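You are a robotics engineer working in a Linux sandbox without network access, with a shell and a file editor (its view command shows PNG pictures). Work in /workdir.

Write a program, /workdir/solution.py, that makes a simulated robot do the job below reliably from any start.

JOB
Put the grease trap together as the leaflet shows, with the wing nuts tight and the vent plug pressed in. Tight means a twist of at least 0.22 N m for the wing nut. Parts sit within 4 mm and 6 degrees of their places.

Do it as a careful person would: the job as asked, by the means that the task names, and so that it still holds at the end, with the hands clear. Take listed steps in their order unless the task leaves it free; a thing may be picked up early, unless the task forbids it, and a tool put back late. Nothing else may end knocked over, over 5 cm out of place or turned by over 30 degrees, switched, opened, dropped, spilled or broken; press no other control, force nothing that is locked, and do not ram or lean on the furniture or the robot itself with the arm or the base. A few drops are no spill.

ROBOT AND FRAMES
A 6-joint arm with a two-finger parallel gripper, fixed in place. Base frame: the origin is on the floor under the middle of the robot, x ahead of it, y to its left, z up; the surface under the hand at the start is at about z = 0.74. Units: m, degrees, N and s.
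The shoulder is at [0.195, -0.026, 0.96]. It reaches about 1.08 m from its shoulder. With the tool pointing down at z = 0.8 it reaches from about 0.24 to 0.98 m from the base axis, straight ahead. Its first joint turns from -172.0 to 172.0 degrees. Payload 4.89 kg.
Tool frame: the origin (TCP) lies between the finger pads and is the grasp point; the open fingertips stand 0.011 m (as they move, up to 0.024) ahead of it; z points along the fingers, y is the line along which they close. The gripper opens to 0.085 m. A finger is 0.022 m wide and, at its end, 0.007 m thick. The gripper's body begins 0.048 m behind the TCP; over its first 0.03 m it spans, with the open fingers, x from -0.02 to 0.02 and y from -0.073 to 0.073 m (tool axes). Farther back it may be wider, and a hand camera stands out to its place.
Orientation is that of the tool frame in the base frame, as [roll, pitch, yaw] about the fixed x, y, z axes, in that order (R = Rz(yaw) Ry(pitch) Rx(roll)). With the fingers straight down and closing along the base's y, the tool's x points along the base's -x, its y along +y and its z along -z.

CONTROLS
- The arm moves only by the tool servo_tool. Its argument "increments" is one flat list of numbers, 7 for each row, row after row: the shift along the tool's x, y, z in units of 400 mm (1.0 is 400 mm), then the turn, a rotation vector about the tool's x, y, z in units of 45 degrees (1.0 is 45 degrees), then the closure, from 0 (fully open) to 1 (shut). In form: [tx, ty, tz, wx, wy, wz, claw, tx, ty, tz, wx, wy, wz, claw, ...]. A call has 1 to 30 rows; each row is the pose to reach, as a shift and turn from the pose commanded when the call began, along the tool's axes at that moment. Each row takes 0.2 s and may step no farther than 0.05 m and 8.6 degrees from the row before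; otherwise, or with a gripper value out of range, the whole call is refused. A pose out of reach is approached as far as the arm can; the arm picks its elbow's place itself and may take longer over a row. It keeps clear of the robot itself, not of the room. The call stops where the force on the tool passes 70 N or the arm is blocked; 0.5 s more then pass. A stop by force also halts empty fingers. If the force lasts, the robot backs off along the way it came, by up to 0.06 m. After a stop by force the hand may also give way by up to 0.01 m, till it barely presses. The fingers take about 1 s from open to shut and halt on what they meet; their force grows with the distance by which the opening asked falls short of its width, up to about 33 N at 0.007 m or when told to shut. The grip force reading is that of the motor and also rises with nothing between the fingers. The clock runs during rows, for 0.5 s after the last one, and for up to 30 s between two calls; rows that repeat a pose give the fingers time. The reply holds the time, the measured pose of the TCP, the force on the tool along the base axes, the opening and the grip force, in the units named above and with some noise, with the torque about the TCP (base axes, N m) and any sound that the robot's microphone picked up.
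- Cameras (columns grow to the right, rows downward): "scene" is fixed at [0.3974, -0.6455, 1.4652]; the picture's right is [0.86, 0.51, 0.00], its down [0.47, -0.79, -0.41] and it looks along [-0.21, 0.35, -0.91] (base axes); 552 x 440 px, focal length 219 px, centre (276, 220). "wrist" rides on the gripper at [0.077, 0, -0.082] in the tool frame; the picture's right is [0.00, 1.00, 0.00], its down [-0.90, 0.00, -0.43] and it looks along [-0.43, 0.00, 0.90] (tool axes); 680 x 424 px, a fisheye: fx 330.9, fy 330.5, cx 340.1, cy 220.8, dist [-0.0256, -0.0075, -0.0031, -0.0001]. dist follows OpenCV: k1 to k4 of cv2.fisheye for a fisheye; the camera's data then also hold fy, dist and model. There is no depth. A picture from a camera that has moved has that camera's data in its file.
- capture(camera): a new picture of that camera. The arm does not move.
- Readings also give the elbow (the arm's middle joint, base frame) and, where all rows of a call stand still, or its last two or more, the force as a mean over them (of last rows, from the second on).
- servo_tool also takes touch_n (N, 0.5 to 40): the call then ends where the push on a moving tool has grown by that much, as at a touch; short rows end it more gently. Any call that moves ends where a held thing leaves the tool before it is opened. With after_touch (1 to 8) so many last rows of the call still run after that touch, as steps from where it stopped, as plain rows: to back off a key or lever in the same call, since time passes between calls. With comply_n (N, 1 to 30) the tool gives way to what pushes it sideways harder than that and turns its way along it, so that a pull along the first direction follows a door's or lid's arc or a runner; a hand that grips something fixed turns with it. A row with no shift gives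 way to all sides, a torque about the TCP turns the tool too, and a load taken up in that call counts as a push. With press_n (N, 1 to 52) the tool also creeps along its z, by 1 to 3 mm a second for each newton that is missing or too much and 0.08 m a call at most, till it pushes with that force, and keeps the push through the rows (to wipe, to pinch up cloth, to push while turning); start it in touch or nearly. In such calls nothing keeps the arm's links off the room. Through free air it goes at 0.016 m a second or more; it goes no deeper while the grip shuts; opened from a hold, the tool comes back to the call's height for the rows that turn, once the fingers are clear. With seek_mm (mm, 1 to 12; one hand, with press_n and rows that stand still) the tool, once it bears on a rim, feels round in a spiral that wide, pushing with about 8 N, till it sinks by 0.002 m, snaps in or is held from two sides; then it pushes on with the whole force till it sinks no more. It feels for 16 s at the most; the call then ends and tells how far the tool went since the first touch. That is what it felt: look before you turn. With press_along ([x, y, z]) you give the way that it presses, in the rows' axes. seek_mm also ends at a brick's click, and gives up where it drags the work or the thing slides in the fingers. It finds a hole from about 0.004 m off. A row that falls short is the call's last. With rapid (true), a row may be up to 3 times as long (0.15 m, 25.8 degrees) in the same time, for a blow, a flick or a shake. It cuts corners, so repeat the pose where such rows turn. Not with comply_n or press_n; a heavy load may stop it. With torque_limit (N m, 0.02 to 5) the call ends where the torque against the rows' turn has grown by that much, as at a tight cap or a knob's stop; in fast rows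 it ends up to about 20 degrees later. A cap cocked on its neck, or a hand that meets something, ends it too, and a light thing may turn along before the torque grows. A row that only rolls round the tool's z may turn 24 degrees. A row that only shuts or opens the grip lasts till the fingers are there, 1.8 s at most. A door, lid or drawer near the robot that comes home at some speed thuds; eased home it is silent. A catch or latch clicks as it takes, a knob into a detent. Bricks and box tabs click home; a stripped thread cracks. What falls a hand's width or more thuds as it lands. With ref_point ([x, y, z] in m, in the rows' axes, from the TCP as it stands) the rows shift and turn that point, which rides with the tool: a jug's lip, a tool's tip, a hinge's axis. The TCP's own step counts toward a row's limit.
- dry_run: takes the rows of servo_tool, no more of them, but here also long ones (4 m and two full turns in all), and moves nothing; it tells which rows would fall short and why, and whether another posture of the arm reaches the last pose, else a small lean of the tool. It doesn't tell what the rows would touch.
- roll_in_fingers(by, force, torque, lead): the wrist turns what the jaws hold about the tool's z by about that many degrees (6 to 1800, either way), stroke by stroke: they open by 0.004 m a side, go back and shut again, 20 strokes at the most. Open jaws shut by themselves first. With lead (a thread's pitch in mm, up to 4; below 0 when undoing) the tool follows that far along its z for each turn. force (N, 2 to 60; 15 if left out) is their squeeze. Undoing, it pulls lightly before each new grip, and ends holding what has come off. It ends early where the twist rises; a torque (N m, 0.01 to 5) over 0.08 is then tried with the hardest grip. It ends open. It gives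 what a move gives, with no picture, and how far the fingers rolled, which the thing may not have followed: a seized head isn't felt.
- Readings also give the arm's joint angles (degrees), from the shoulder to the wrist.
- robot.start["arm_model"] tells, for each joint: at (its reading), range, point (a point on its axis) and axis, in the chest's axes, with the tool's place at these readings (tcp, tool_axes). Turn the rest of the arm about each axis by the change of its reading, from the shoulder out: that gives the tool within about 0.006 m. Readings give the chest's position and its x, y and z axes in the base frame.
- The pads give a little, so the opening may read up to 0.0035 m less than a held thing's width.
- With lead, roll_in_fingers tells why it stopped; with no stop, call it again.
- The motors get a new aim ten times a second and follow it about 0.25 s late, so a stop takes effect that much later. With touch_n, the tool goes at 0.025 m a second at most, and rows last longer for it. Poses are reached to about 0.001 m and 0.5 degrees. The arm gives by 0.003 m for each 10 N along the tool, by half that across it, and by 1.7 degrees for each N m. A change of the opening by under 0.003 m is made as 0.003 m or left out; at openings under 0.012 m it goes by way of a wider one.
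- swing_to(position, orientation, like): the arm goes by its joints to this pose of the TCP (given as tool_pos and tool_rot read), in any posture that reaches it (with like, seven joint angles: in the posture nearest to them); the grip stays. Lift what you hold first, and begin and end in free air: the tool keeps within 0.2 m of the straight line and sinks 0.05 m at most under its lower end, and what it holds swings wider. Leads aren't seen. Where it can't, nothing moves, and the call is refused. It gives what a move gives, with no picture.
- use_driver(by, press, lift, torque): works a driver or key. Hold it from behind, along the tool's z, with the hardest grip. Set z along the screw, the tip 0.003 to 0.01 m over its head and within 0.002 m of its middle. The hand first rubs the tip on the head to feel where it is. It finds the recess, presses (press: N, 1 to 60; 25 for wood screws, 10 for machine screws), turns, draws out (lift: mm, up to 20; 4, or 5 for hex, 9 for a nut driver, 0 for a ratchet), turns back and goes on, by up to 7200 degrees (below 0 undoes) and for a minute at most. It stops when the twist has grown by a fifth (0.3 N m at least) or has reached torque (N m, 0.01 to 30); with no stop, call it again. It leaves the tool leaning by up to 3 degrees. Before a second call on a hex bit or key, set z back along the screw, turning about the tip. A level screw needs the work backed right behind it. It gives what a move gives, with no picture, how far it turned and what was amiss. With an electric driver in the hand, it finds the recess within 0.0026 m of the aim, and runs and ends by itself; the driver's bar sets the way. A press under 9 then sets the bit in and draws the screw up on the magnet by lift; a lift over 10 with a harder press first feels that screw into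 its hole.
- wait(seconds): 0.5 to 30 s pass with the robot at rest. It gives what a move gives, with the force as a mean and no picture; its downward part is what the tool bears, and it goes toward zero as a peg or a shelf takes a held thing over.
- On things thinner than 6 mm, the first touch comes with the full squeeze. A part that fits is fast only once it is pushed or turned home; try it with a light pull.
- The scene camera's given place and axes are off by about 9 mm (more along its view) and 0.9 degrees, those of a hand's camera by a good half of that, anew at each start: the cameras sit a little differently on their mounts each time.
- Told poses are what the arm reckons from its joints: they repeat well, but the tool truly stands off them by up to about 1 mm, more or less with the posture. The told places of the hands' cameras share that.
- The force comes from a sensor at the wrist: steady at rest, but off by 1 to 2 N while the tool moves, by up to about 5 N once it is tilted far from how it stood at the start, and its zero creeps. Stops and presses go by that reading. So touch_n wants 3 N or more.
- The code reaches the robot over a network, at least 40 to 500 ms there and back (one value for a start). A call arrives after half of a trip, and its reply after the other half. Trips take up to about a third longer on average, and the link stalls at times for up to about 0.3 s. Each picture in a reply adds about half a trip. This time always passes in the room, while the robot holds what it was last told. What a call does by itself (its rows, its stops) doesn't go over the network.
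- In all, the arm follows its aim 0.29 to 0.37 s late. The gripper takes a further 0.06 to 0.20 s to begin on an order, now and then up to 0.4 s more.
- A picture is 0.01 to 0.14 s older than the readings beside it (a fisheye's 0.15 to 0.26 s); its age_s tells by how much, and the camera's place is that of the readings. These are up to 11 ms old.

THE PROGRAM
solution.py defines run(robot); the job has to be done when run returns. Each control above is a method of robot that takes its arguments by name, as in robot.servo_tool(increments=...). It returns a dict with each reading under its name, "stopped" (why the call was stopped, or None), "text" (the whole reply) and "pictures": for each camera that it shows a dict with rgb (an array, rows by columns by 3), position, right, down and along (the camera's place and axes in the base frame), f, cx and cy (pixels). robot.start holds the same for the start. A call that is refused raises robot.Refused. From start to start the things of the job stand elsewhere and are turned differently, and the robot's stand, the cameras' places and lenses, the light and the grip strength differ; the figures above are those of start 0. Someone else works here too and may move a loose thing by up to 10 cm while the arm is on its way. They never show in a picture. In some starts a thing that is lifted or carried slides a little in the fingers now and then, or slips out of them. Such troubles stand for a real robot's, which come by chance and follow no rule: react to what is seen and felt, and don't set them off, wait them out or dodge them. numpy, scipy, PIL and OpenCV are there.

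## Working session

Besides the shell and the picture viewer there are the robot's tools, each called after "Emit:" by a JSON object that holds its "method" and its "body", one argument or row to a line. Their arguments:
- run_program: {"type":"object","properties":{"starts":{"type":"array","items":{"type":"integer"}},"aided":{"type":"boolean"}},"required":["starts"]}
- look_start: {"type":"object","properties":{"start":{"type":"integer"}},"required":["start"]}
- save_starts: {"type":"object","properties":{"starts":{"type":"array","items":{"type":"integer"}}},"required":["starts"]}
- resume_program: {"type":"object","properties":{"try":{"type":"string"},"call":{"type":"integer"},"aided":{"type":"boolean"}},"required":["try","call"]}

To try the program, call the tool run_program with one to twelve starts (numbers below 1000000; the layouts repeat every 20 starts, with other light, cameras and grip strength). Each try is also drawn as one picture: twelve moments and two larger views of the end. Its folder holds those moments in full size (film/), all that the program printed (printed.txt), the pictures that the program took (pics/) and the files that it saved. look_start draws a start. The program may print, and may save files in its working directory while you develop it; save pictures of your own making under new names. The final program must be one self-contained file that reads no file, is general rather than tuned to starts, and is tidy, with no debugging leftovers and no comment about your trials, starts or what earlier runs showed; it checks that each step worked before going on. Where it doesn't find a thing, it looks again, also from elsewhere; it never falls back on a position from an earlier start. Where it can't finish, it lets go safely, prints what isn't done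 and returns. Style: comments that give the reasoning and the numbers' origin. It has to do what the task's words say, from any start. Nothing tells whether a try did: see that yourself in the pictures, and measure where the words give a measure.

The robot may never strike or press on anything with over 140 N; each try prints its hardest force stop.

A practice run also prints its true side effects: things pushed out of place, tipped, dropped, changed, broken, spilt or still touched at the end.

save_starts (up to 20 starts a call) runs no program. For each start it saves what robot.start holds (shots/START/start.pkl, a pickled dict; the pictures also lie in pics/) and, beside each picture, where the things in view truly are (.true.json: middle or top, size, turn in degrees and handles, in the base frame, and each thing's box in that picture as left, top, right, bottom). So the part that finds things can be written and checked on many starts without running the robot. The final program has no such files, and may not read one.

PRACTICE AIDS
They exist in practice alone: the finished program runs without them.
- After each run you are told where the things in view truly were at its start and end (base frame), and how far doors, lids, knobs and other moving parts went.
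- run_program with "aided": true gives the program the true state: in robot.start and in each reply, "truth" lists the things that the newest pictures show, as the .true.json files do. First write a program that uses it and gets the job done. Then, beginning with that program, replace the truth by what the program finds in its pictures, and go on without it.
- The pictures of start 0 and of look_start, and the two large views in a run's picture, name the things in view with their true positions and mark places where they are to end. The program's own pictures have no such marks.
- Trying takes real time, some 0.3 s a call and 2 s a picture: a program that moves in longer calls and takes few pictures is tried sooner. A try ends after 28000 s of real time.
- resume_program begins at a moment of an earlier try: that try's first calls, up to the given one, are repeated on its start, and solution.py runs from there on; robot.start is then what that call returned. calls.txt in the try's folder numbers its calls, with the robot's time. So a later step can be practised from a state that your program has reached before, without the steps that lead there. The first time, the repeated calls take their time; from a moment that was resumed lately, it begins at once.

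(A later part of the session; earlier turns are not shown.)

```bash
cd /workdir/dev; cat p2b_search.py p3_things.py p4_arm.py
```

```text
def edge_field(views, grid, z, channel, power):
    """The direction in which a channel rises, as complex numbers on a level grid, averaged over the
    views. Only what truly lies at that level falls on the same cell in all of them. With power 2
    the angle is doubled, which makes a step up and a step down count alike."""
    points = np.dstack([grid, np.full(grid.shape[:2], z)])
    total, count = 0, 0
    for view in views:
        pixels = view.project(points).astype(np.float32)
        image = cv2.GaussianBlur(cv2.remap(view.channel(channel), pixels, None, cv2.INTER_LINEAR), (0, 0), 0.8)
        slope = (cv2.Sobel(image, -1, 1, 0) + 1j * cv2.Sobel(image, -1, 0, 1)) / 8
        seen = view.shows(points[::3, ::3].reshape(-1, 3), 5 * MM).reshape(points[::3, ::3].shape[:2])
        seen = cv2.resize(seen.astype(np.float32), slope.shape, interpolation=cv2.INTER_LINEAR) > 0.99
        total, count = total + seen * (slope / (np.abs(slope) + 2.5)) ** power, count + seen
    return (total / np.maximum(count, min(2, len(views)))).astype(np.complex64)


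def candidates(views, thing, middle, span, most):
    """The upright poses, within span of middle and at its level, whose cues match the views best."""
    size = np.abs(thing.corners[:, :2]).max()
    cell = np.clip(size / 12, 1.5 * MM, 3 * MM)
    n = next_fast_len(int(2 * (span + size) / cell))
    steps = (np.arange(n) - n // 2) * cell
    grid = np.dstack(np.meshgrid(steps, steps)) + middle[:2]
    groups = []
    for edges, channel in thing.cues:
        for z, power in {(p[2], 1 if s else 2) for p, s in zip(edges.points, edges.sign)}:
            part = edges.where((edges.points[:, 2] == z) & ((edges.sign == 0) == (power == 2)))
            outward = (part.along[:, 1] - 1j * part.along[:, 0]) * np.where(part.sign, part.sign, 1)
            field = fft2(edge_field(views, grid, middle[2] + z, channel, power))
            groups.append((field, (part.points[:, 0] + 1j * part.points[:, 1]) / cell, outward, power))
    best, best_yaw = np.full((n, n), -np.inf), np.zeros((n, n))
    for yaw in np.arange(0, max(thing.period, 1), np.degrees(1.5 * cell / size)):
        turned, spectrum = np.exp(1j * np.radians(yaw)), 0
        for field, places, outward, power in groups:
            kernel = np.zeros((n, n), np.complex64)
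            at = np.round(places * turned)
            np.add.at(kernel, (at.imag.astype(int), at.real.astype(int)), (outward * turned) ** power)
            spectrum = spectrum + field * np.conj(fft2(kernel))
        score = ifft2(spectrum).real / sum(len(group[1]) for group in groups)
        best_yaw[score > best] = yaw
        best = np.maximum(best, score)
    best[np.linalg.norm(grid - middle[:2], axis=2) > span] = 0
    found = []
    while len(found) < most and best.max() > 0.15:
        peak = np.unravel_index(best.argmax(), best.shape)
        found.append(upright([*grid[peak], middle[2]], best_yaw[peak]))
        best[np.linalg.norm(grid - grid[peak], axis=2) < max(0.5 * size, 15 * MM)] = 0
    return found


# ----------------------------------------------------------------------------------------------
# The kit. Sizes are in mm, measured on the parts; each frame has z up and its origin on the top face.
# ----------------------------------------------------------------------------------------------

TABLE = 0.740
TRAY = TABLE + 4 * MM
TRAY_RIM = TABLE + 16 * MM


class Thing:
    """solids: its convex pieces. marks: edges of its top side that show in brightness. paint: its
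    colour, if its contour shows by that. period: the turn after which it looks the same (0: round).
    cues: the level outlines to search for, each with its channel."""

    def __init__(self, name, solids, marks=NO_EDGES, paint=None, period=360, cues=None):
        self.name, self.solids, self.marks, self.paint, self.period = name, solids, marks, paint, period
        self.cues = cues or [(marks, "grey")]
        self.corners = np.vstack(solids)
        self.height = -self.corners[:, 2].min()
        self.top = self.corners[:, 2].max()
        self.size = np.abs(self.corners[:, :2]).max()

    def outlines(self, view, pose):
        found = [(self.marks, "grey")] if len(self.marks.points) else []
        if self.paint:
            found.append((silhouette(view.camera.p, pose, self.solids, min(3 * MM, self.size / 10)), self.paint))
        return found


class Part(Thing):
    """A thing that is put in. The fingers close along its y."""

    def handled(self, width, opening, grip_z, rim, slack=16, push=8, stand=None, leeway=(6, 6, 3, 0, 0, 6),
                doubt=0.6, falls=()):
        """width: what the fingers close on; opening: theirs around it; grip_z: the level of the grip.
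        rim: the level, in the tank's frame, at which its foot meets the narrowest place. slack: how far
        from its seat it may seem to be when it is let go. push: the newtons that seat it. stand: its
        origin's height over a tray. leeway: how far off a guess of its pose may be (mm along, degrees
        about its axes). doubt: a fit with less support than this is not the part. falls: the tilts at
        which its shape lets it come to rest once it has tipped over."""
        self.width, self.opening, self.grip_z = width * MM, opening * MM, grip_z * MM
        self.rim, self.slack = rim * MM, slack * MM
        self.level = TRAY + (self.height if stand is None else stand * MM)
        self.leeway = (*leeway[:5], leeway[5] if self.period else 0)
        self.push, self.doubt = push, doubt
        self.long = max(self.height, self.size) > 40 * MM
        self.inside, self.fallen = Pose(), [Fallen(self, tilt) for tilt in falls]
        return self

    def grasp(self, pitch=0):
        """The tool's pose in the part's frame."""
        return pinch(UP * self.grip_z, self.width, 0, pitch)

    def tipping(self):
        """The tilt at which it falls over, for a centre of mass at 0.6 of its height."""
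        foot = self.corners[self.corners[:, 2] == -self.height]
        return np.degrees(np.arctan2(foot[:, 1].max(), 0.6 * (self.height + self.top)))


class Fallen(Thing):
    """A part that has tipped over about its x, on a tray or on the table. inside is its pose in this upright frame."""

    def __init__(self, part, tilt):
        self.inside = Pose(R=turn(x=tilt)) * Pose(UP * (part.height - part.top) / 2)
        solids = [self.inside(solid) for solid in part.solids]
        self.step = min(3 * MM, part.size / 10)
        plan = silhouette(0.4 * UP, Pose(), solids, self.step)
        plan = Edges(plan.points * [1, 1, 0], unit(plan.along * [1, 1, 0]), -1 if part.paint else 0)
        super().__init__(part.name, solids, paint=part.paint, cues=[(plan, part.paint or "grey")])
        self.level, self.leeway, self.doubt = (TRAY + TABLE) / 2 + self.height, (6, 6, 3, 6, 0, 10), 0.6

    def outlines(self, view, pose):
        contour = silhouette(view.camera.p, pose, self.solids, self.step)
        return [(contour, self.paint) if self.paint else (Edges(contour.points, contour.along, 0), "grey")]


class Held:
    """A part as the hand camera sees it between the fingers. It can only slide in the pads' plane,
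    so of its contour only what runs across that plane is telling."""

    def __init__(self, part):
        self.part = part

    def outlines(self, view, pose):
        part = self.part
        if part is LID:      # its ends lie outside the picture
            return part.outlines(view, pose)
        contour = silhouette(view.camera.p, pose, part.solids, min(MM, part.width / 8))
        ends = contour.where(np.abs(contour.along[:, 1]) > 0.6)
        return [(ends, part.paint) if part.paint else (Edges(ends.points, ends.along, 0), "grey"), (part.marks, "grey")]


def baffle(colour, gaps):
    """gaps: the levels between which the middle of its face is cut out or has holes."""
    top_edge = line(np.array([-53.5, 0, 0]) * MM, np.array([53.5, 0, 0]) * MM, 0, 3 * MM)
    plate = box((-53.5, 53.5), (-1.5, 1.5), (-95, 0))
    part = Part(colour + " baffle", [plate], NO_EDGES, colour, 180, [(top_edge, colour)])
    part.gaps = np.array([(x, 0, z) for x in range(-36, 37, 3) for z in range(*gaps, 2)]) * MM
    return part.handled(3, 20, -14, rim=0, leeway=(6, 6, 1, 2, 0, 6))


def on_edge(quarters):
    """A baffle that stands with so many quarter turns in its own plane: its pose over the middle
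    of its foot, and the corner of its top that lies toward x."""
    half_length, half_height = (47.5, 53.5) if quarters % 2 else (53.5, 47.5)
    pose = Pose(UP * half_height * MM, turn(y=90 * quarters)) * Pose(UP * 47.5 * MM)
    return pose, np.array([half_length, 0, 2 * half_height]) * MM


def tube(name, head, bore, head_height, shank, height, paint=None):
    rings = circle(0, 0, 0, head, -1) + circle(0, 0, 0, bore, 1)
    cues = [(rings, "grey")] + ([(circle(0, 0, 0, head, -1), paint)] if paint else [])
    return Part(name, [drum(head, (-head_height, 0)), drum(shank, (-height, -head_height))], rings, paint, 0, cues)


def wing(side):
    outline = [(5, -9), (15.5, -5), (18, 6), (14, 10), (6, 0)]
    return np.array([(side * x, y, z) for x, z in outline for y in (-1.8, 1.8)]) * MM


def at(x, y, z, yaw=0):
    return upright(np.array([x, y, z]) * MM, yaw)


# The tank's origin is in the middle of the gasket's top, 113 mm over the table; x points to the outlet.
TANK_TOP = TABLE + 113 * MM
STUD_TOP, LID_TOP = 19, 3.5
STUDS = [(138, 48), (-138, -48), (138, -48), (-138, 48)]      # crosswise, so that the lid is drawn down evenly
GASKET = rectangle(131, 64, 0, 1)
WALLS = [box((-152, 152), (56 * s, 72 * s), (-113, 0)) for s in (1, -1)]
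WALLS += [box((123 * s, 152 * s), (-72, 72), (-113, 0)) for s in (1, -1)]
WALLS += [box((x - 3, x + 3), (y - 3, y + 3), (0, STUD_TOP)) for x, y in STUDS]
HULL = [box((-126, 126), (-59, 59), (-113, 0)), box((-152, 152), (-72, 72), (-4, 0))]      # its body and its flange
TANK = Thing("tank", WALLS, GASKET, period=180, cues=[(GASKET + rectangle(148, 72, 0, 0, 8), "grey")])
# Only the cup's ring, which is off the middle, tells the empty tank's ends apart.
CUP_RING = Thing("cup ring", WALLS, circle(36, 0, -33.5, 29.5, 0, 48) + circle(36, 0, -33.5, 25.5, 0, 48))

BAFFLES = BLUE, YELLOW, GREEN = baffle("blue", (-90, -69)), baffle("yellow", (-39, -24)), baffle("green", (-91, -76))
BASKET = Part("strainer basket", [box((-28, 28), (-28, 28), (-90, 0))],
              rectangle(28, 28, 0, -1) + rectangle(26, 26, 0, 1), None, 90,
              [(rectangle(29, 29, 0, -1) + rectangle(25, 25, 0, 1), "grey")])
BASKET.handled(56, 70, -8, rim=-55, doubt=0.7)
CUP = tube("skimming cup", 27.5, 21.3, 20, 23.5, 65, "orange").handled(55, 70, -7, rim=-30, falls=[85])
INLET = tube("inlet pipe", 18, 10.6, 24, 13.5, 54).handled(35, 50, -10, rim=-30, doubt=0.7, falls=[90])
OUTLET = tube("outlet pipe", 18, 10.6, 24, 13.5, 84).handled(35, 50, -10, rim=-30, doubt=0.7, falls=[86])

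# The lid's origin is in the middle of its plate; x points to the vent. It may lie aslant on its tray's rails.
VENT = Thing("vent", [drum(11.5, (0, 8))], circle(85, 0, 8, 7.1, 1, 24))
PLATE = rectangle(148, 72, 0, 0, 6)
LID = Part("lid", [box((-148, 148), (-72, 72), (-3, 0)), box((-43, 43), (-8, 8), (20, 31))],
           sum((circle(x, y, 0, 4.1, 1, 10) for x, y in STUDS), PLATE), None, 180,
           [(PLATE + rectangle(43, 8, 29, 1), "grey")])
LID.handled(16, 35, 19, rim=STUD_TOP, slack=4, stand=9, leeway=(6, 6, 5, 4, 4, 4), doubt=0.4)

ON_LID = TANK_TOP + LID_TOP * MM

# A nut's origin is on top of its hub, with x along the wings, which rise 10 mm above it. Held by the
# hub, it stays in line with the tool, and once the hub slips the pads drive the wings.
NUT = Part("wing nut", [drum(6.5, (-11, 0), 16), wing(1), wing(-1)], circle(0, 0, 0, 3.3, 1, 14), "brass", 180,
           [(rectangle(18, 3, 0, -1, 2) + circle(0, 0, 0, 6.5, -1, 16), "brass")])
NUT.handled(13, 30, 0, rim=STUD_TOP, slack=3.5, stand=10, leeway=(5, 5, 3, 0, 0, 15), doubt=0.46, falls=[90, 117, 140])
PITCH, THREAD = 1 * MM, 7 * MM      # the thread's lead, and the nut's way on it down to the lid
WINGS = 46 * MM                     # the opening at which the fingers swing past the wings
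WING_THICKNESS = 3.6 * MM

# The plug is a push fit, and those take 24 N at most.
PLUG = Part("vent plug", [drum(12, (-14, 0)), drum(6.5, (-24, -14))], NO_EDGES, "red", 0,
            [(circle(0, 0, 0, 12, -1), "red")])
PLUG.handled(24, 44, -2, rim=STUD_TOP, slack=3, push=28, stand=26, falls=[60, 90, 180])

# The leaflet's steps 2 to 8, with each part's seat in the tank's frame. Within a step the nearer
# part on the tray comes first. A nut's seat is where it rests on the start of the thread.
STEPS = [(YELLOW, at(-3, 0, -8.5, 90)), (GREEN, at(75, 0, -8.5, 90)), (BLUE, at(-75, 0, -8.5, 90)),
         (BASKET, at(-39, 0, -13.5)), (CUP, at(36, 0, -13)), (OUTLET, at(102, 0, -9.5)), (INLET, at(-102, 0, -9.5)),
         (LID, at(0, 0, LID_TOP)), *[(NUT, at(x, y, 21)) for x, y in STUDS], (PLUG, at(85, 0, 26))]


# ----------------------------------------------------------------------------------------------
# Moving
# ----------------------------------------------------------------------------------------------

TOUCH = 5      # newtons; the sensor is off by up to 2 while the tool moves


class Trouble(Exception):
    """A step didn't work."""


class Missing(Trouble):
    """A thing isn't to be seen anywhere, or can't be got at."""


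class Astray(Trouble):
    """A part that was let go doesn't sit right. pose is where it is, if that is known."""

    def __init__(self, why, pose):
        super().__init__(why)
        self.pose = pose


def spread(mm, degrees):
    """The covariance of a pose's shift and turn."""
    return np.diag(np.r_[np.broadcast_to(mm, 3) * MM, np.radians([degrees] * 3)] ** 2)


class Arm:
    """Moves the tool to poses in the base frame and keeps the latest readings."""

    def __init__(self, robot):
        self.robot, self.mount = robot, np.zeros(6)
        self.note(robot.start)
        self.lens = self.pose.inverse() * View(robot.start["pictures"]["wrist"]).told
        # Rows count from the commanded pose. That isn't told, so it is estimated; doubt is its covariance.
        self.aim, self.doubt = self.pose, spread(0.5, 0.2)
        self.claw = float(np.clip(1 - self.opening / FULL_OPENING, 0, 1))

    def note(self, reply):
        self.reply = reply
        self.pose = Pose(reply["tool_pos"], turn(*reply["tool_rot"]))
        self.opening = reply["gripper_width"]
        self.force, self.twist = np.array(reply.get("mean force", reply["ft_force"])), reply["moment"][2]

    def send(self, poses, claws=None, **options):
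        """Runs through the poses, 30 rows a call. Returns why it stopped early, or None."""
        claws = claws or [self.claw] * len(poses)
        for first in range(0, len(poses), 30):
            start, rows = self.aim, []
            for pose, self.claw in zip(poses[first:first + 30], claws[first:]):
                step = start.inverse() * pose
                rows += [*step.p / 0.4, *np.degrees(spin_of(step.R)) / 45, self.claw]
            self.note(self.robot.servo_tool(increments=[float(v) for v in rows], **options))
            stopped = self.reply["stopped"]
            if "seek_mm" in options or (stopped and "row's line" not in self.reply["text"]):
                # The command is reset to where the tool was at the stop, which it may have left since.
                self.aim, self.doubt = self.pose, spread(3, 3)
            elif stopped or "press_n" in options:
                pose = min(poses, key=lambda row: abs(row.p[2] - self.pose.p[2])) if stopped else pose
                self.aim, self.doubt = pose.at_height(self.pose.p[2]), self.doubt + spread((0.5, 0.5, 3), 0)
            else:
                self.aim = pose
            lever = np.eye(6)      # an error in the turn becomes one in place as the tool travels
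            lever[:3, 3:] = np.cross(np.eye(3), self.aim.p - start.p).T
            self.doubt = lever @ self.doubt @ lever.T
            if stopped:
                return stopped
        if not options and len(poses) > 1 and poses[-1] is poses[-2]:
            self.learn()
        return None

    def learn(self):
        """A Kalman step: at rest the tool stands within about 0.6 mm and 0.3 degrees of the command."""
        if np.linalg.norm(self.pose.p - self.aim.p) > 4 * MM:      # a row that fell short has reset the command
            self.doubt = self.doubt + spread(10, 1)
        gain = self.doubt @ np.linalg.inv(self.doubt + spread(0.6, 0.3))
        fix = gain @ np.r_[self.pose.p - self.aim.p, spin_of(self.pose.R @ self.aim.R.T)]
        self.aim = Pose(self.aim.p + fix[:3], spin(fix[3:]) @ self.aim.R)
        self.doubt = self.doubt - gain @ self.doubt

    def path(self, goals, step=0.04, start=None):
        """Rows along straight lines through the goals, with a half step at both ends of each leg."""
        start = start or self.aim
        poses = [within_reach(start)]
        for goal in goals:
            shift, rotation = goal.p - start.p, spin_of(goal.R @ start.R.T)
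            count = int(np.ceil(max(np.linalg.norm(shift) / step, np.degrees(np.linalg.norm(rotation)) / 8) - 1e-6))
            shares = np.r_[(np.arange(count) + 0.5) / count, 1] if count > 1 else [1] * count
            for share in shares:
                pose = within_reach(Pose(start.p + share * shift, spin(share * rotation) @ start.R))
                if np.linalg.norm(pose.p - poses[-1].p) > 0.049:
                    poses.append(Pose((pose.p + poses[-1].p) / 2, pose.R))
                poses.append(pose)
            start = goal
        return poses[1:] or poses

    def run(self, poses, claws=None):
        """Through free air, where any stop is a trouble."""
        stopped = self.send(poses, claws)
        if stopped:
            raise Trouble(f"the arm was stopped: {stopped}")

    def move(self, *goals, step=0.04):
        poses = self.path(goals, step)
        self.run(poses + poses[-1:] * 2)

    def travel(self, goal, height, opening=None):
        """Up to the height, across and down to the goal. The hand turns in the sense that doesn't take
        the last joint past its stop, and the fingers move to the opening only up there, in free air."""
        start = self.aim
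        (_, heading, angle), (_, end_heading, end_angle) = posture(start), posture(goal)
        yaw, end_yaw = hand_yaw(start.R), hand_yaw(goal.R)
        sweep = angle - end_angle + wrap(end_heading - heading)
        sweep += wrap(end_yaw - yaw - sweep)
        lean, end_lean = turn(z=-yaw) @ start.R, turn(z=-end_yaw) @ goal.R
        a, b = start.at_height(max(start.p[2], height)), goal.at_height(max(goal.p[2], height))
        legs = int(abs(sweep) // 120) + 1
        way = [Pose(a.p + s * (b.p - a.p), turn(z=yaw + s * sweep) @ spin(s * spin_of(end_lean @ lean.T)) @ lean)
               for s in np.arange(1, legs + 1) / legs]
        over = self.path([a, *way])
        down = self.path([goal], start=over[-1])
        claw = self.claw if opening is None else 1 - opening / FULL_OPENING
        self.run(over + over[-1:] + down + down[-1:] * 2, [self.claw] * len(over) + [claw] * (len(down) + 3))

    def descend(self, goal, step=3 * MM):
        """Straight down to the goal; says whether it ended early, at a touch. The stop comes 0.3 s
        late and the arm gives 0.3 mm a newton, so at 3 mm a row the force peaks near 20 N."""
        return self.send(self.path([goal], step, goal.at_height(self.aim.p[2])), touch_n=TOUCH) is not None

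    def lower(self, to, step=3 * MM):
        return self.descend(self.aim.at_height(to), step)

    def press(self, force, rows=8, **options):
        self.send([self.aim] * rows, press_n=force, press_along=[float(v) for v in -UP @ self.aim.R], **options)

    def grip(self, opening):
        self.send([self.aim] * 2, [1 - opening / FULL_OPENING] * 2)

    def settle(self, goal, point=(0, 0, 0)):
        """Goes to the goal and trims the command till a point that rides with the tool is where the
        goal puts it. The joints stick a little, so misses under 0.6 mm can't be trimmed away."""
        self.move(goal)
        for _ in range(2):
            miss, twist = goal(point) - self.pose(point), spin_of(goal.R @ self.pose.R.T)
            askew = np.linalg.norm(twist) > np.radians(0.5)
            if np.linalg.norm(miss[:2]) < 0.6 * MM and not askew:
                break
            R = spin(0.6 * twist * askew) @ self.aim.R
            self.move(Pose(self.aim(point) + 0.7 * miss - R @ point, R))

    def look(self, camera="wrist"):
        return self.view(self.robot.capture(camera=camera), camera)

    def view(self, reply, camera):
        picture = reply["pictures"][camera]
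        if camera != "wrist":
            return View(picture)
        self.pose = View(picture).told * self.lens.inverse()      # the tool may have crept since its last reading
        return View(picture, self.mount, self.pose, self.opening)
```

```bash
cd /workdir/dev; cat p5_find.py
```

```text
# ----------------------------------------------------------------------------------------------
# Finding things
# ----------------------------------------------------------------------------------------------

ROUGH, FINE = (8, 5, 3, 2), (4, 3, 2)      # search widths in pixels, round by round
CLEAR = 0.93                               # at this height the empty hand passes over the finished trap
MOVED = 0.13                               # how far around its last place a thing is looked for first
SIDES = (0.03, 0.3), (0.03, -0.3), (-0.15, 0.12), (-0.15, -0.12), (0.1, 0)      # of the tank: ahead and to the left


def apart(a, b):
    return np.linalg.norm(a.p[:2] - b.p[:2])


def best_of(fits):
    return max(fits, key=lambda fit: fit.support, default=None)


def cheapest(ways):
    """Of tuples that begin with a cost, the one with the least."""
    return min(ways, key=lambda way: way[0])


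def facing(views, pose, mark, lead=0.45):
    """The pose or its half turn, whichever shows the mark with that much more support; None if neither does."""
    poses = pose, pose.turned(180)
    a, b = (fit_edges(views, mark, p, (1.5, 1.5, 1.5, 0, 0, 0), (3, 2)).support for p in poses)
    _say('facing', mark.name, round(a, 2), round(b, 2))  #DBG
    return poses[int(b > a)] if abs(a - b) > lead else None


def matches(views, shapes, middle, span, most=4, floor=TRAY):
    """The poses within span of middle in which the views show a part in one of its shapes, best first."""
    # The contour of what lies on its side isn't level, so two views may blur it where each alone doesn't.
    searches = [(shape, views) for shape in shapes]
    if len(views) > 1:
        searches += [(shape, [view]) for shape in shapes[1:] for view in views[:2]]
    fits = []
    for shape, seen in searches:
        level = floor - TRAY + shape.level
        for pose in candidates(seen, shape, np.r_[middle[:2], level], span, most):
            # A baffle's cue is a mere line, which its window or holes may draw aside, so it needs the wider search.
            fit = fit_edges(views, shape, pose, shape.leeway, ROUGH if shape in BAFFLES else FINE)
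            if abs(fit.pose.p[2] - level) < 15 * MM:      # from above, the pipes differ only by 30 mm of height
                fits.append((fit, shape))
    _say('matches', shapes[0].name, [(_ps(f.pose * s.inside), round(f.support, 2), f.count) for f, s in fits if f.support > 0.4])  #DBG
    found = []
    for fit, shape in sorted(fits, key=lambda pair: -pair[0].support):
        pose = fit.pose * shape.inside
        if fit.support > shape.doubt and fit.count > 20 and all(apart(pose, other) > 20 * MM for other in found):
            found.append(pose)
    return found


def baffle_in_hand(view, part, guess, standing=False):
    """A held baffle shows edge-on, as a strip down the picture from the near bottom corner to the far top one.
    Their rows tell its slide and its swing. If a finger hides the far one, it is taken to hang straight.
    One that stands on the tray can only be off along its length."""
    corners = np.array([(-53.5, 0, -95), (53.5, 0, 0), (-53.5, 0, 0)]) * MM
    columns, rows = view.project(view.tool(guess(corners))).astype(int).T
    band = view.channel(part.paint)[:, columns.min() - 30:columns.max() + 31]
    strip = band[:, 22:-22].max(1) - np.median(band, 1)
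    middle = rows[2] + 40      # on the top edge, ahead of the fingers
    shown = strip > 0.22 * np.median(strip[middle - 20:middle + 20])
    first = middle - np.argmin(shown[middle::-1])
    last = np.flatnonzero(shown[:rows[1] + 12]).max(initial=0)
    slope, ends = np.gradient(strip), []
    for row, sign in (first, 1), (last, -1):
        near = np.arange(max(row - 4, 0), min(row + 5, len(strip)))
        ends.append(np.average(near, weights=np.maximum(sign * slope[near], 1e-6) ** 2))
    seen = np.array([abs(first - rows[0]) < 45, rows[1] - last < 35 and not standing])

    def moved(x):
        return guess * (Pose([x[0] * MM, 0, 0]) if standing else Pose([0, 0, -x[0] * MM], turn(y=x[1])))

    def misses(x):
        return np.r_[(view.project(view.tool(moved(x)(corners[:2])))[:, 1] - ends) * seen, 0.01 * x[0], 0.5 * x[1]]

    return moved(least_squares(misses, [0.0, 0.0], bounds=(-25, 25)).x)


def patch(view, paint, middle, span):
    """The largest patch of the paint within span of middle, as the points, 1 mm apart, at which
    its sight lines cross that level. A paint is far more saturated than its reflections."""
    steps = np.arange(-span, span, MM)
    grid = middle + np.stack(np.meshgrid(steps, steps, [0.0]), -1).reshape(-1, 3)
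    painted = view.sample(view.channel(paint) - 0.3 * view.balanced().max(2), grid) > 4
    labels = cv2.connectedComponents(painted.reshape(len(steps), -1).astype(np.uint8))[1].ravel()
    return grid[painted & (labels == np.bincount(labels[painted], minlength=1).argmax())]


def dropped_baffle(views, part, near):
    """The pose of a baffle that lies anyhow, or None. Its shadow, as cast from each camera on the
    level of near, has to span its patch of paint in every direction; where it is hidden it may span more."""
    angles = np.radians(np.arange(0, 360, 15))
    directions = np.array([np.cos(angles), np.sin(angles), 0 * angles]) / MM
    patches = [(view.camera.p, patch(view, part.paint, near, 0.17)) for view in views]
    spans = [(eye, (points @ directions).max(0)) for eye, points in patches if len(points) > 200]
    if len(spans) < 3:
        return None

    def placed(x):
        return Pose(near + x[:3] * 0.05, spin(x[3:6])) * Pose(UP * part.height / 2)

    def misses(x):      # the last unknown: by how many mm the blur shrinks a patch all round
        corners, over = placed(x)(part.corners), []
        for eye, span in spans:
            shadow = eye + (corners - eye) * (near[2] - eye[2]) / (corners[:, 2:] - eye[2])
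            over += [*(shadow @ directions).max(0) - span - x[6]]
        return np.r_[np.where(np.array(over) < 0, over, np.sqrt(1 + 2 * np.abs(over)) - 1), 2 * x[6]]

    def filled(pose):
        """How far its gaps would be filled with paint, in the views that face it."""
        slants = [abs(unit(view.camera.p - pose.p) @ pose.R[:, 1]) for view in views]
        points = pose(np.vstack([part.gaps, part.gaps * [1, 1, 0] - UP * 10 * MM]))
        levels = [view.sample(view.channel(part.paint), points)
                  for view, slant in zip(views, slants) if slant > 0.7 * max(slants)]
        return max(np.mean(level[:len(part.gaps)] > 0.7 * np.percentile(level, 80) + 2) for level in levels)

    ways = []
    for yaw, lean, swing in product(range(0, 180, 45), (-50, 0, 50), range(0, 180, 45)):
        fit = least_squares(misses, np.r_[0, 0, 0, spin_of(turn(x=lean, z=yaw) @ turn(y=swing)), 0], max_nfev=25)
        # The outline is the same upside down and much the same on its side; only the gaps tell these apart.
        for pose in placed(fit.x), placed(fit.x) * Pose(-UP * part.height, turn(y=180)):
            ways.append((fit.fun.std() + 3 * filled(pose), fit.fun.std(), pose))
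    _, miss, pose = cheapest(ways)
    _say('dropped', _ps(pose), 'rms %.1f' % miss,  'filled %.2f %.2f' % (filled(pose), filled(pose * Pose(-UP * part.height, turn(y=180))))); _truth(part, pose)  #DBG
    return pose if miss < 4 else None


def gaskets_in(view, middle):
    """The tank as a single view of an uncorrected camera may show it. That leaves its height in doubt,
    and the rim's other edges fit nearly as well at other heights, so each height keeps its fit."""
    fits = [fit_edges([view], TANK, pose, (10, 10, 15, 0, 0, 3), ROUGH) for rise in (-18, -9, 0, 9, 18)
            for pose in candidates([view], TANK, np.r_[middle[:2], TANK_TOP + rise * MM], MOVED, 1)]
    return [fit for i, fit in enumerate(fits) if all(abs(fit.pose.p[2] - other.pose.p[2]) > MM for other in fits[:i])]


class Bench:
    """Knows where the tank and the loose parts are, and looks for them."""

    def __init__(self, arm):
        self.arm = arm
        self.tank = None
        self.landmark = TANK, Pose()      # what the tank is followed by, and where that is in its frame
        self.fitted = []                  # (part, seat) of what is in the tank
        self.places = {}                  # part: where loose ones were last seen
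        self.spare = None                 # a spot on which a part may be set down

    def look_at(self, target, distance, yaw, pitch):
        self.arm.travel(viewpoint(target, distance, yaw, pitch), CLEAR, FULL_OPENING)
        return self.arm.look()

    def heading(self):
        return np.degrees(np.arctan2(*(self.tank.p - SHOULDER)[1::-1]))

    def outward(self, yaw):
        """The yaw or its opposite, whichever keeps the hand camera on the robot's side."""
        return self.heading() + wrap(yaw - self.heading(), 180)

    def beside(self, ahead, left):
        return self.tank.p + turn(z=self.heading()) @ [ahead, left, 0]

    def from_above(self):
        return viewpoint(self.beside(0.06, 0), 0.36, self.heading(), -15)

    def look_over(self, ahead, left, across):
        """A view of the bench at a place relative to the tank. The fingers hide the picture's far part,
        so the camera aims 80 mm beyond the middle of what it is to show."""
        yaw = self.heading() + across
        return self.look_at(self.beside(ahead, left) + turn(z=yaw) @ [0.08, 0, -0.07], 0.42, yaw, -5)

    def find_tank(self):
        """Looks in the latest pictures, then all round from higher up, and confirms each sighting from
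        above. The hand only turns on the spot for that, since nothing is known yet about the walls.
        A tray or the leaflet may fit the gasket fairly well too, so doubtful sightings wait till the end."""
        arm, ahead = self.arm, np.array([0.4, 0, TANK_TOP])      # 0.8 m around this point covers the arm's reach
        views, sightings = [arm.view(arm.robot.start, camera) for camera in ("scene", "wrist")], []
        for angle in (0, 80, 160, -80, -160, None):
            fits = [fit_edges([view], TANK, pose, (10, 10, 15, 0, 0, 3), (3, 2, 2))
                    for view in views for pose in candidates([view], TANK, ahead, 0.8, 2)]
            sightings += [fit for fit in fits if fit.count > 140]      # most of the gasket has to be in view
            _say('tank?', [(_ps(fit.pose), round(fit.support, 2), fit.count) for fit in fits if fit.support > 0.6])  #DBG
            while (fit := best_of(sightings)) and fit.support > (0.6 if angle is None else 0.87):
                sightings = [other for other in sightings if apart(other.pose, fit.pose) > 30 * MM]
                self.tank = fit.pose.at_height(TANK_TOP)
                arm.travel(self.from_above(), CLEAR, FULL_OPENING)
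                view = arm.look()
                fit = best_of(gaskets_in(view, self.tank.p))
                _say('tank above', fit and (_ps(fit.pose), round(fit.support, 2), fit.count))  #DBG
                if fit and fit.support > 0.75:
                    self.tank = fit.pose.at_height(TANK_TOP)
                    return view
            if angle is not None:
                high = Pose([*arm.aim.p[:2], 1.15], hand_rotation(posture(arm.aim)[1] - angle, 10))
                arm.travel(high, 1.15, FULL_OPENING)
                views = [arm.look("scene"), arm.look()]
        raise Trouble("the tank wasn't found")

    def calibrate(self, near, views):
        """Corrects the hand camera's mount on the tank: views from opposite sides, near and far, only agree
        on the gasket's place once the mount is right. Returns the tank's pose, or None if they never do."""
        mount = self.arm.mount

        def doubt(pair):      # the two near views share the mount's error, so they must show the same height
            a, b = pair
            return abs(a.pose.p[2] - b.pose.p[2]) / 0.05 - a.support - b.support

        for a, b in sorted(product(*(gaskets_in(view, self.tank.p) for view in near)), key=doubt)[:4]:
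            # The mount's error shifts the two opposite views oppositely, so their mean is a good first guess.
            tank = a.pose.shifted((b.pose.p - a.pose.p) / 2).at_height(TANK_TOP)
            mount[:] = [*(tank.p - a.pose.p) @ near[0].told.R, 0, 0, 0]
            for seen in near, views:
                fit = fit_edges(seen, TANK, tank, (10, 10, 0.1, 0, 0, 3), (8, 6, 4, 3, 2), calibrate=True)
                tank = fit.pose.at_height(TANK_TOP)
            _say('tank', _ps(fit.pose), round(fit.support, 2), fit.count, list(mount.round(5)))  #DBG
            if fit.support > 0.9:
                return tank
        return None

    def survey(self):
        """Takes an overview, with two near views of the tank from opposite sides, and notes where everything is."""
        for _ in range(3):
            self.arm.mount[:] = 0
            views = [self.find_tank(), self.look_over(0.03, 0.3, 0), self.look_over(0.03, 0.3, 90)]
            yaw = self.outward(self.tank.yaw) + 90
            near = [self.look_at(self.tank.p, 0.2, yaw + half, -22) for half in (0, 180)]
            views += near + [self.look_over(0.03, -0.3, -90), self.look_over(0.03, -0.3, 0)]
            tank = self.calibrate(near, views)
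            self.tank = tank and facing(near, tank, CUP_RING, 0.12)
            if self.tank:
                return self.note_places(views)
        raise Trouble("the tank couldn't be measured")

    def note_places(self, views):
        parts = [part for part, _ in STEPS]
        for part in dict(STEPS):
            poses = matches(views, [part], self.tank.p, 0.62, 12 if part is NUT else 4)
            self.places[part] = [pose for pose in poses if not self.over_tank(pose.p)][:parts.count(part)]
        # The basket goes in early and leaves a level spot on its tray, with room all round.
        self.spare = self.place_of(BASKET).at_height(TRAY).p

    def follow_tank(self, view, overview):
        """Brings the tank's pose up to date; says whether the view left no doubt. From near by, a tank
        that was pushed along its length still fits its long edges and one that wasn't may seem to fit
        elsewhere, so only an overview may tell a new place."""
        thing, offset = self.landmark
        expected = self.tank * offset
        fit = fit_edges([view], thing, expected, (2, 2, 0, 0, 0, 0.5), FINE)
        other = best_of(fit_edges([view], thing, pose, (6, 6, 0, 0, 0, 3), FINE)
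                        for pose in candidates([view], thing, expected.p, MOVED, 2))
        _say('follow', overview, _ps(expected.inverse() * fit.pose), round(fit.support, 2), fit.count, other and (_ps(expected.inverse() * other.pose), round(other.support, 2), other.count))  #DBG
        better = other and other.count > 50 and other.support > max(fit.support + 0.08, 0.7)
        if better and apart(other.pose, fit.pose) > 2 * MM:
            if not overview:
                return False
            fit = other
        elif fit.count < 40 or fit.support < 0.5:
            return False
        elif overview and apart(fit.pose, expected) < 3 * MM:      # less than a view from so far can be off
            return True
        pose = upright(fit.pose.p, expected.yaw + wrap(fit.pose.yaw - expected.yaw, 180))
        self.tank = pose * offset.inverse()
        return True

    def over_tank(self, point, margin=0.0):
        return gap(point[None], self.tank, TANK.corners + UP) < margin

    def under_flange(self, point):
        """Whether fingers at the point would be there, in part."""
        return point[2] < TANK_TOP and self.over_tank(point, 25 * MM)

    def hides(self, view, point):
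        back = self.tank.inverse()
        return blocked(back(view.camera.p), back(point[None]), HULL, 0)[0]

    def look_for(self, place, distance, yaw):
        """A slanting view of a loose part. Its sight line passes the level of the tank's rim 50 mm to
        the side; if the rim is there, the camera looks straight down or, failing that, from elsewhere."""
        ways = [(yaw, 0, 0.05), (yaw, -25, 0)] + [(yaw + k, 0, 0.05) for k in sorted(range(-150, 181, 30), key=abs)]
        free = [way for way in ways if not self.over_tank(place.p - turn(z=way[0]) @ [way[2], 0, 0], 0.02)]
        return self.look_at(place.p, distance, *(free if free and place.p[2] < TANK_TOP else ways)[0][:2])

    def loose(self, views, part, middle, span):
        """Where such a part stands or lies beside the tank or else on its lid, best match first."""
        shapes = [part, *part.fallen]
        found = [pose for pose in matches(views, shapes, middle, span)
                 if not all(self.hides(view, pose.p) for view in views)]
        if found or LID not in dict(self.fitted):
            return found
        taken = [self.tank * seat for other, seat in self.fitted if other is part]
        return [pose for pose in matches(views, shapes, middle, span, 8, ON_LID + MM)
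                if self.over_tank(pose.p) and all(apart(pose, seat) > 15 * MM for seat in taken)]

    def sight(self, views, part, place):
        """Looks for the part that was at the place, and notes where it is now. None if it doesn't show."""
        self.forget(part, place)
        found = self.loose(views, part, place.p, MOVED)
        if part is LID:
            found = [pose for pose in (facing(views, pose, VENT) for pose in found) if pose]
        if not found:
            return None
        place = min(found, key=lambda pose: apart(pose, place)) if part is NUT else found[0]
        self.forget(part, place)
        self.places[part].insert(0, place)
        return place

    def place_of(self, part):
        """Where such a part was last seen. If nowhere, the bench is searched side by side, each
        from two directions, and then once more from two others."""
        for turns, (ahead, left) in product([(0, 90), (-40, 50)], SIDES):
            if not self.places[part]:
                views = [self.look_over(ahead, left, across * np.copysign(1, left)) for across in turns]
                self.places[part] = self.loose(views, part, self.beside(ahead, left), 0.3)[:1]
        if not self.places[part]:
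            raise Missing(f"no {part.name} was found")
        return self.places[part][0]

    def find_dropped(self, part):
        """Finds a baffle that lies anyhow: its paint in an overview, then its pose from four sides."""
        lost = (self.places[part] or [self.tank])[0].p - self.tank.p
        for across, (ahead, left) in product((0, 40), [(lost @ turn(z=self.heading()))[:2], *SIDES]):
            view = self.look_over(ahead, left, across)
            points = patch(view, part.paint, self.beside(ahead, left) - 0.03 * UP, 0.3)
            if len(points) > 800:      # mm2: a tenth of its face, and more than its picture on the leaflet
                near = points.mean(0)
                views = [self.look_at(near, 0.3, self.heading() + across / 2 + k, -3) for k in (-130, -50, 30, 110)]
                if pose := dropped_baffle(views, part, near):
                    self.places[part] = [pose]
                    return pose
        raise Missing(f"the {part.name} was lost")

    def forget(self, part, pose):
        self.places[part] = [place for place in self.places[part] if apart(place, pose) > 20 * MM]

    def obstacles(self, near, but=None):
        """The tank and the parts within 0.2 m of near, as (pose, corners), less what is at the place but."""
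        things = [(part, self.tank * seat) for part, seat in self.fitted]
        things += [(part, pose) for part, poses in self.places.items() for pose in poses
                   if but is None or apart(pose, but) > 12 * MM]
        things = [(part, pose) for part, pose in things if gap(near[None], pose, part.corners) < 0.2]
        return [(pose, solid) for thing, pose in [(TANK, self.tank), *things] for solid in thing.solids]
```

```bash
cd /workdir/dev; sed -n 1,300p p6_job.py
```

```text
# ----------------------------------------------------------------------------------------------
# The job
# ----------------------------------------------------------------------------------------------

CARRY = 0.905      # the height of a carried part's foot: 15 mm over the lid's handle on the tank
LEANING = 1.0      # the height at which a hand that leans far over passes everything with its camera
TIGHT = 0.32       # N m: half as much again as is asked, for the thread's friction and the sensor's error
ASKEW = 26 * MM    # the opening that takes a baffle's edge at 45 degrees, with 4 mm to spare at each finger
TRIES = 8


def room(hand, points, obstacles):
    """The least gap from the hand, given by its points, and the wrist to the obstacles."""
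    points, joints = hand(points), wrist_joints(hand)[0]
    gaps = [min(gap(points, *obstacle), gap(joints, *obstacle) - WRIST_GIRTH) for obstacle in obstacles]
    return min(*gaps, joints[:, 2].min() - WRIST_GIRTH - TRAY)


def awkward(hand, points, obstacles, wrist=0):
    """A cost for working at this pose: for lack of room or reach, and for the last joint's way from wrist."""
    stretch, heading, angle = posture(hand.raised(0.03))
    free = room(hand, points, obstacles) / MM
    # The leaflet and the wall stand behind the kit. So the camera is best kept on the robot's
    # side, and the hand shouldn't lean outward by more than 20 degrees.
    camera_out, _, fingers_out = turn(z=heading)[:, 0] @ hand.R
    # The weights make a millimetre short of what is needed outweigh any mere liking.
    return (0.3 * max(0, 15 - free) + 3 * max(0, 5 - free)
            + 3 * max(0, camera_out) + 100 * max(0, -fingers_out - 0.35)
            + 10 * max(0, stretch - STRETCH) / MM
            + 0.02 * abs(angle - wrist) + 20 * max(0, abs(angle) - WRIST_RANGE + 4))


def upright_pitch(lay):
    """The hand's pitch at which a part that lies so in the tool frame stands upright."""
    return np.degrees(np.arctan2(-lay.R[0, 2], -lay.R[2, 2]))


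def rolled(start, degrees, sink=0.0, rate=24):
    """Rows that roll the tool about its z, which tightens for positive degrees, and sink it along z."""
    count = int(np.ceil(abs(degrees) / rate))
    return [start * Pose([0, 0, sink * k / count], turn(z=degrees * k / count)) for k in range(1, count + 1)]


class Job:
    def __init__(self, robot):
        self.arm = Arm(robot)
        self.bench = Bench(self.arm)
        self.part = None           # what is in the hand
        self.held = None           # its pose in the tool frame
        self.bias = None           # from its pose as the hand camera shows it to the true one
        self.match = 0.0           # the support of its fit in the hand when it was gripped
        self.origin = None         # where it was taken from
        self.turned = 0.0          # how far the latest nut has been turned
        self.barred = []           # poses at which the fingers met something other than their part

    def cost(self, hand, points, obstacles):
        """How awkward a grip at this pose is. The trays' rims, pegs and clips are only known by touch."""
        alike = [other for other in self.barred
                 if apart(hand, other) < 20 * MM and np.linalg.norm(spin_of(hand.R @ other.R.T)) < np.radians(25)]
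        return awkward(hand, points, obstacles) + 30 * len(alike)

    def plan(self, part, pose, seat):
        """The least awkward way to take the part and put it in: its pose and its seat, each turned
        to suit the hand, and the grasp. The hand leans only where reach or room call for it."""
        points, seat_pose = hand_points(part.opening), self.bench.tank * seat
        loose, fixed = self.bench.obstacles(pose.p, but=pose), self.bench.obstacles(seat_pose.p)
        ways = []
        for pitch in 0, 10, -10, -20, -30:
            # In the tank there is room for the fingers only along the seat's y. A nut may go on
            # any way round, best with the wrist wound back for a long first turn.
            step, wrist = (30, -150) if part is NUT else (180, 0)
            grasp = part.grasp(pitch)
            put = {j: awkward(seat_pose.turned(j) * grasp, points, fixed, wrist) for j in range(0, 360, step)}
            for k in range(0, 360, part.period or 15):
                j = k if part is LID else min(put, key=put.get)
                cost = self.cost(pose.turned(k) * grasp, points, loose) + put[j] + 0.3 * abs(pitch)
                ways.append((cost, pose.turned(k), grasp, seat.turned(j)))
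        best = cheapest(ways); _say('plan', part.name, 'cost %.1f' % best[0], 'tilt %.0f' % (180 - best[2].tilt), 'j6 %.0f' % wrist_angle(best[1] * best[2]))  #DBG
        return cheapest(ways)[1:]

    def hover(self, part, pose, seat):
        """Brings the open fingers to 15 mm over the part; returns the plan."""
        pose, grasp, seat = self.plan(part, pose, seat)
        self.arm.travel((pose * grasp).raised(part.top - part.grip_z + 22 * MM), CLEAR, part.opening)
        return pose, grasp, seat

    def approach(self, part, seat):
        """Brings the open fingers over the part. It is measured from two views at right angles, the
        second from just over it; they agree only if it hasn't been moved in between."""
        arm, bench = self.arm, self.bench
        for attempt in range(TRIES):
            place = bench.place_of(part)
            pose, grasp, _ = self.plan(part, upright(place.p, place.yaw), seat)
            far = bench.look_for(place, 1.07 - place.p[2], bench.outward(pose.yaw + 90))
            seen = bench.sight([far], part, place)
            if attempt or not seen or self.lies_badly(part, seen, seat):      # one view may mistake how it lies
                side = bench.look_for(seen or place, 1.02 - place.p[2], bench.outward(pose.yaw))
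                seen = bench.sight([far, side], part, seen or place)
                if seen and self.lies_badly(part, seen, seat):
                    self.set_aside(part, seen)
                    continue
            if not seen:
                continue
            pose, grasp, turned_seat = self.hover(part, seen, seat)
            near = arm.look()
            pose = fit_edges([far, near], part, pose, part.leeway, ROUGH).pose
            _c = fit_edges([near], part, pose, (0,) * 6, (2,)); _say('near', _ps(seen), _ps(pose), 0, 0, round(_c.support, 2), _c.count); _truth(part, pose)  #DBG
            if part is LID:      # its long edges would fit anywhere along them, so it is known by its vent
                agrees = facing([near], pose, VENT)
            else:
                agrees = fit_edges([near], part, pose, (0,) * 6, (2,)).support > 0.8 * part.doubt
            if agrees:
                return pose, grasp, turned_seat
        raise Trouble(f"the {part.name} couldn't be made out from near by")

    def lies_badly(self, part, place, seat):
        """Whether the part has tipped over, or is a small one that leaves the hand no room for its proper grip."""
        if part.long or place.tilt > 45:
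            return place.tilt > 45
        pose, grasp, _ = self.plan(part, place, seat)
        free = room(pose * grasp, hand_points(part.opening), self.bench.obstacles(pose.p, but=pose))
        return free < 4 * MM or self.by_a_rim(part, place)

    def by_a_rim(self, part, place):
        """Whether it is a standing nut at whose hub the fingers were barred. Only a nut is as low as a tray's rim."""
        return (part is NUT and place.tilt < 45 and apart(place, Pose(self.bench.spare)) > 30 * MM
                and any(apart(place, hand) < 20 * MM for hand in self.barred))

    def stances(self, pose, point, width, floor, yaws):
        """The ways to grip the part at the pose by that width at the point, as (cost, yaw, pitch, hand), best first."""
        points, obstacles = hand_points(width + 16 * MM), self.bench.obstacles(point, but=pose)
        # The fingertips fit under the tank's flange.
        bulk = points[points[:, 2] < -10 * MM] if self.bench.under_flange(point) else points
        found = []
        for yaw, pitch in product(yaws, range(-60, 61, 10)):
            hand = pinch(point, width, yaw, pitch)
            lift = max(0, floor + 3 * MM - hand(points)[:, 2].min())      # the fingers grow as they shut
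            cost = self.cost(hand.raised(lift), bulk, obstacles) + 0.1 * (lift / MM) ** 2 + 0.1 * abs(pitch)
            found.append((cost, yaw, pitch, hand.raised(lift)))
        return sorted(found, key=lambda way: way[0])

    def plan_aside(self, part, pose):
        """The least awkward way to take a part that lies badly and to set it on the spare spot: the
        hand's pose for the first, its rotation for the second, and the width between the fingers. To stand
        a part up, the hand leans one way and then the other. With no room for that, the part is first laid
        down in a better direction, and a small one may be fetched there by any side."""
        spare, fallen, width = self.bench.spare, pose.tilt > 45, 2 * part.size
        floor = ON_LID if pose.p[2] > TANK_TOP else np.clip(pose(part.corners)[:, 2].min(), TABLE, TRAY)
        if self.by_a_rim(part, pose):      # its wings stand at least 5 mm over the rim, so one is pinched flat
            width, floor = WING_THICKNESS, max(floor, TRAY_RIM - 2 * MM)
            takes = [way for x in (-13, 13) for way in
                     self.stances(pose, pose(np.array([x, 0, 9]) * MM), width, floor, pose.yaw + np.array([0, 180]))]
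        else:
            yaws = pose.yaw + np.arange(90, 450, 180 if fallen else 15)
            takes = self.stances(pose, pose(UP * part.grip_z), width, floor, yaws)
        puts = self.stances(pose, spare + UP * (part.height + part.grip_z), width, TRAY, range(0, 360, 30))
        best_yaw = next(yaw for _, yaw, pitch, _ in puts if pitch == -50)
        ways = []
        for cost, _, _, hand in takes:
            stands = upright_pitch(hand.inverse() * pose)
            ways += [(cost + more + 15 * ((stands - lean) / part.tipping()) ** 4, hand, down.R)
                     for more, _, lean, down in puts]
            if fallen and abs(stands - 90) < 35:
                ways.append((cost + 60 + 0.1 * abs(stands - 90), hand, hand_rotation(best_yaw, stands - 90)))
        if not part.long and width > WING_THICKNESS and apart(pose, Pose(spare)) > 30 * MM:
            middle = pose(UP * (part.top - part.height) / 2)
            cost, _, pitch, hand = self.stances(pose, middle, width, floor, range(0, 360, 15))[0]
            ways.append((cost + 80, hand, hand_rotation(best_yaw, pitch)))
        best = cheapest(ways); _say('aside', 'cost %.1f' % best[0], 'any' * (best is ways[-1]), _ps(pose), _ps(best[1]), _ps(Pose(R=best[2])), 'tilt after %.0f' % (Pose(R=best[2]) * best[1].inverse() * pose).tilt); _truth(part, pose)  #DBG
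        return *cheapest(ways)[1:], width

    def set_aside(self, part, pose):
        """Takes the part as it lies and sets it down on the spare spot, to be taken anew from there."""
        arm, bench = self.arm, self.bench
        hand, R, width = self.plan_aside(part, pose)
        opening = width + 16 * MM
        # To get under the flange, the leaning hand comes down farther back, and leaves that way.
        entry = hand.shifted(-hand.R[:, 2] * [60 * MM, 60 * MM, 0] * bench.under_flange(pose.p)).raised(30 * MM)
        arm.travel(entry.at_height(LEANING), LEANING, opening)
        if arm.descend(entry):
            self.barred.append(hand)
            raise Trouble(f"the hand has no room over the {part.name}")
        self.shut_on(part, hand, opening, 10 * MM)      # it may lie between the tray's clips
        bench.forget(part, pose)
        held = arm.pose.inverse() * pose
        corners = Pose(R=R)(held(part.corners))
        down = Pose(bench.spare - [*corners.mean(0)[:2], corners[:, 2].min()], R)
        bench.places[part].insert(0, down * held)
        arm.move(arm.aim.at_height(entry.p[2]), entry, step=5 * MM)
        arm.travel(down.at_height(LEANING), LEANING)
        arm.descend(down.raised(-5 * MM))
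        arm.grip(opening)
        arm.move(arm.aim.at_height(LEANING))

    def shut_on(self, part, hand, opening, short):
        """From over the part: down to the hand's pose, or at most short of it, and shut."""
        arm = self.arm
        arm.move(hand.at_height(arm.aim.p[2]))
        if arm.descend(hand):
            self.barred.append(hand)
            if arm.pose.p[2] > hand.p[2] + short:
                raise Trouble(f"the fingers met something on the way down to the {part.name}")
        arm.grip(0)
        if arm.opening < 1.5 * MM:      # half of the thinnest thing that is gripped
            arm.grip(opening)
            raise Trouble(f"the fingers missed the {part.name}")

    def holding(self, part):
        """The pads give, so the opening reads up to 3.5 mm short of the width."""
        return max(0.5 * part.width, part.width - 4 * MM) < self.arm.opening < part.width + 2 * MM

    def check_hold(self):
        if not self.holding(self.part):
            raise Trouble(f"the {self.part.name} slipped out")

    def take(self, part, pose, grasp):
        arm = self.arm
        self.shut_on(part, pose * grasp, part.opening, 3 * MM)
        if not self.holding(part):
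            self.barred.append(pose * grasp)
            arm.grip(part.opening)
            raise Trouble(f"the {part.name} sits badly between the fingers")
        self.part, self.turned = part, 0.0
        if not self.bench.over_tank(pose.p):
            self.origin = pose
        self.bench.forget(part, pose)
        self.lift(pose, arm.look())

    def lift(self, pose, view):
        """Notes how the part that was gripped at the pose lies in the hand, and draws it gently out of its holder."""
        arm = self.arm
        # The pads centre the part and square it up; only in their own plane does it stay as it lay.
        lay = arm.pose.inverse() * pose
        self.held = Pose(lay.p * [1, 0, 1], turn(y=upright_pitch(lay)) @ FINGERS_DOWN)
        self.match = 0.0
        self.bias = self.in_hand(view, self.held).inverse() * self.held
        _say('gripped', _ps(self.bias), round(self.match, 2)); _truth(self.part, arm.pose * self.held)  #DBG
        arm.move(arm.aim.raised(20 * MM), step=5 * MM)

    def plan_dropped(self, part, pose):
        """The least awkward grip on any edge of a baffle that lies anyhow. If it lies too flat for the hand,
        the fingers take it askew, and it swings into line with them as it is lifted. Returns the hand's
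        pose, the way in to it, and the baffle's pose in the hand."""
        points, obstacles = hand_points(ASKEW), self.bench.obstacles(pose.p, but=pose)
        ways = []
        for half, quarters, share, pitch, skew in product(
                (0, 180), range(4), np.linspace(-1, 1, 5), range(-40, 41, 20), range(-45, 46, 15)):
            stood, corner = on_edge(quarters)
            foot, point = pose.turned(half) * stood.inverse(), (corner - 11 * MM) * [share, 0, 1]
            # Askew fingers stop a little short, so that the upper one stays off the plate.
            hand = foot * Pose(point, turn(x=skew)) * pinch(UP * abs(skew) / 15 * MM, part.width, 0, pitch)
            lean, solid = 180 - hand.tilt, np.linalg.norm(stood(part.gaps) - point, axis=1).min() > 5 * MM
            if lean > 60 or not solid or (low := hand(points)[:, 2].min()) < TRAY - 2 * MM:
                continue
            if room(hand, points, obstacles) > MM:
                cost = self.cost(hand, points, obstacles) + 0.2 * lean + 0.5 * abs(skew) + 5 * (quarters > 0)
                cost += 0.5 * max(0, TRAY_RIM + 10 * MM - low) / MM      # a rim or a clip may be in the way
                grasp = pinch(point, part.width, 0, pitch)
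                ways.append((cost, hand, foot.R @ turn(x=skew / 2) @ grasp.R[:, 2], grasp.inverse() * stood))
        if not ways or cheapest(ways)[0] > 200:      # by then it is out of reach or of the wrist's range
            raise Missing(f"the {part.name} lies where the fingers can't get at it")
        best = cheapest(ways); _say('retrieve', len(ways), 'cost %.1f' % best[0], _ps(best[1]), 'skew %.0f' % (2 * np.degrees(np.arccos(min(1, best[2] @ best[1].R[:, 2])))), 'upright at %.0f' % upright_pitch(best[3]))  #DBG
        return cheapest(ways)[1:]

    def retrieve(self, part):
        """Takes a baffle that was dropped, or that sticks in the tank, by whichever edge is free."""
        arm = self.arm
        pose = self.bench.find_dropped(part)
        hand, way_in, held = self.plan_dropped(part, pose)
        entry = hand.shifted(-30 * MM * way_in)
        arm.travel(entry.at_height(max(LEANING, entry.p[2])), LEANING + 0.03, ASKEW)
        if not arm.descend(entry):
            arm.send(arm.path([hand], 3 * MM), touch_n=TOUCH)
        if np.linalg.norm(arm.pose.p - hand.p) < 7 * MM:
            arm.grip(0)
            caught = arm.send(arm.path([arm.aim.raised(0.09)], 5 * MM), touch_n=20)
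            if self.holding(part) and not caught:
                self.part, self.held, self.bench.places[part] = part, held, []
                self.origin = self.origin or upright([*pose.p[:2], part.level], pose.yaw)
                return
            arm.grip(ASKEW)
        self.barred.append(hand)
        arm.move(entry.at_height(max(entry.p[2], arm.aim.p[2])), step=5 * MM)
        raise Trouble(f"the fingers didn't get hold of the {part.name}")

    def stand(self, grasp):
        """Stands the held baffle on its tray, midway between two pairs of clips, on the edge that hangs lowest,
        and grips it anew with the grasp. It stays between the fingers all the while, so it can't fall over."""
        arm, points = self.arm, hand_points(self.part.opening)
        stood, _ = on_edge(round(upright_pitch(self.held) / 90))
        obstacles = self.bench.obstacles(self.origin.p)
        spots = [upright(self.origin([0, y * MM, 0]), self.origin.yaw + half).at_height(TRAY) * stood
                 for y in (30, -30) for half in (0, 180)]
        grasps = self.held.inverse(), grasp
        spot = min(spots, key=lambda spot: sum(awkward(spot * either, points, obstacles) for either in grasps))
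        hand = spot * self.held.inverse()
        arm.travel(hand.raised(50 * MM), CARRY + 0.16)
        arm.lower(hand.p[2] - 15 * MM)
```

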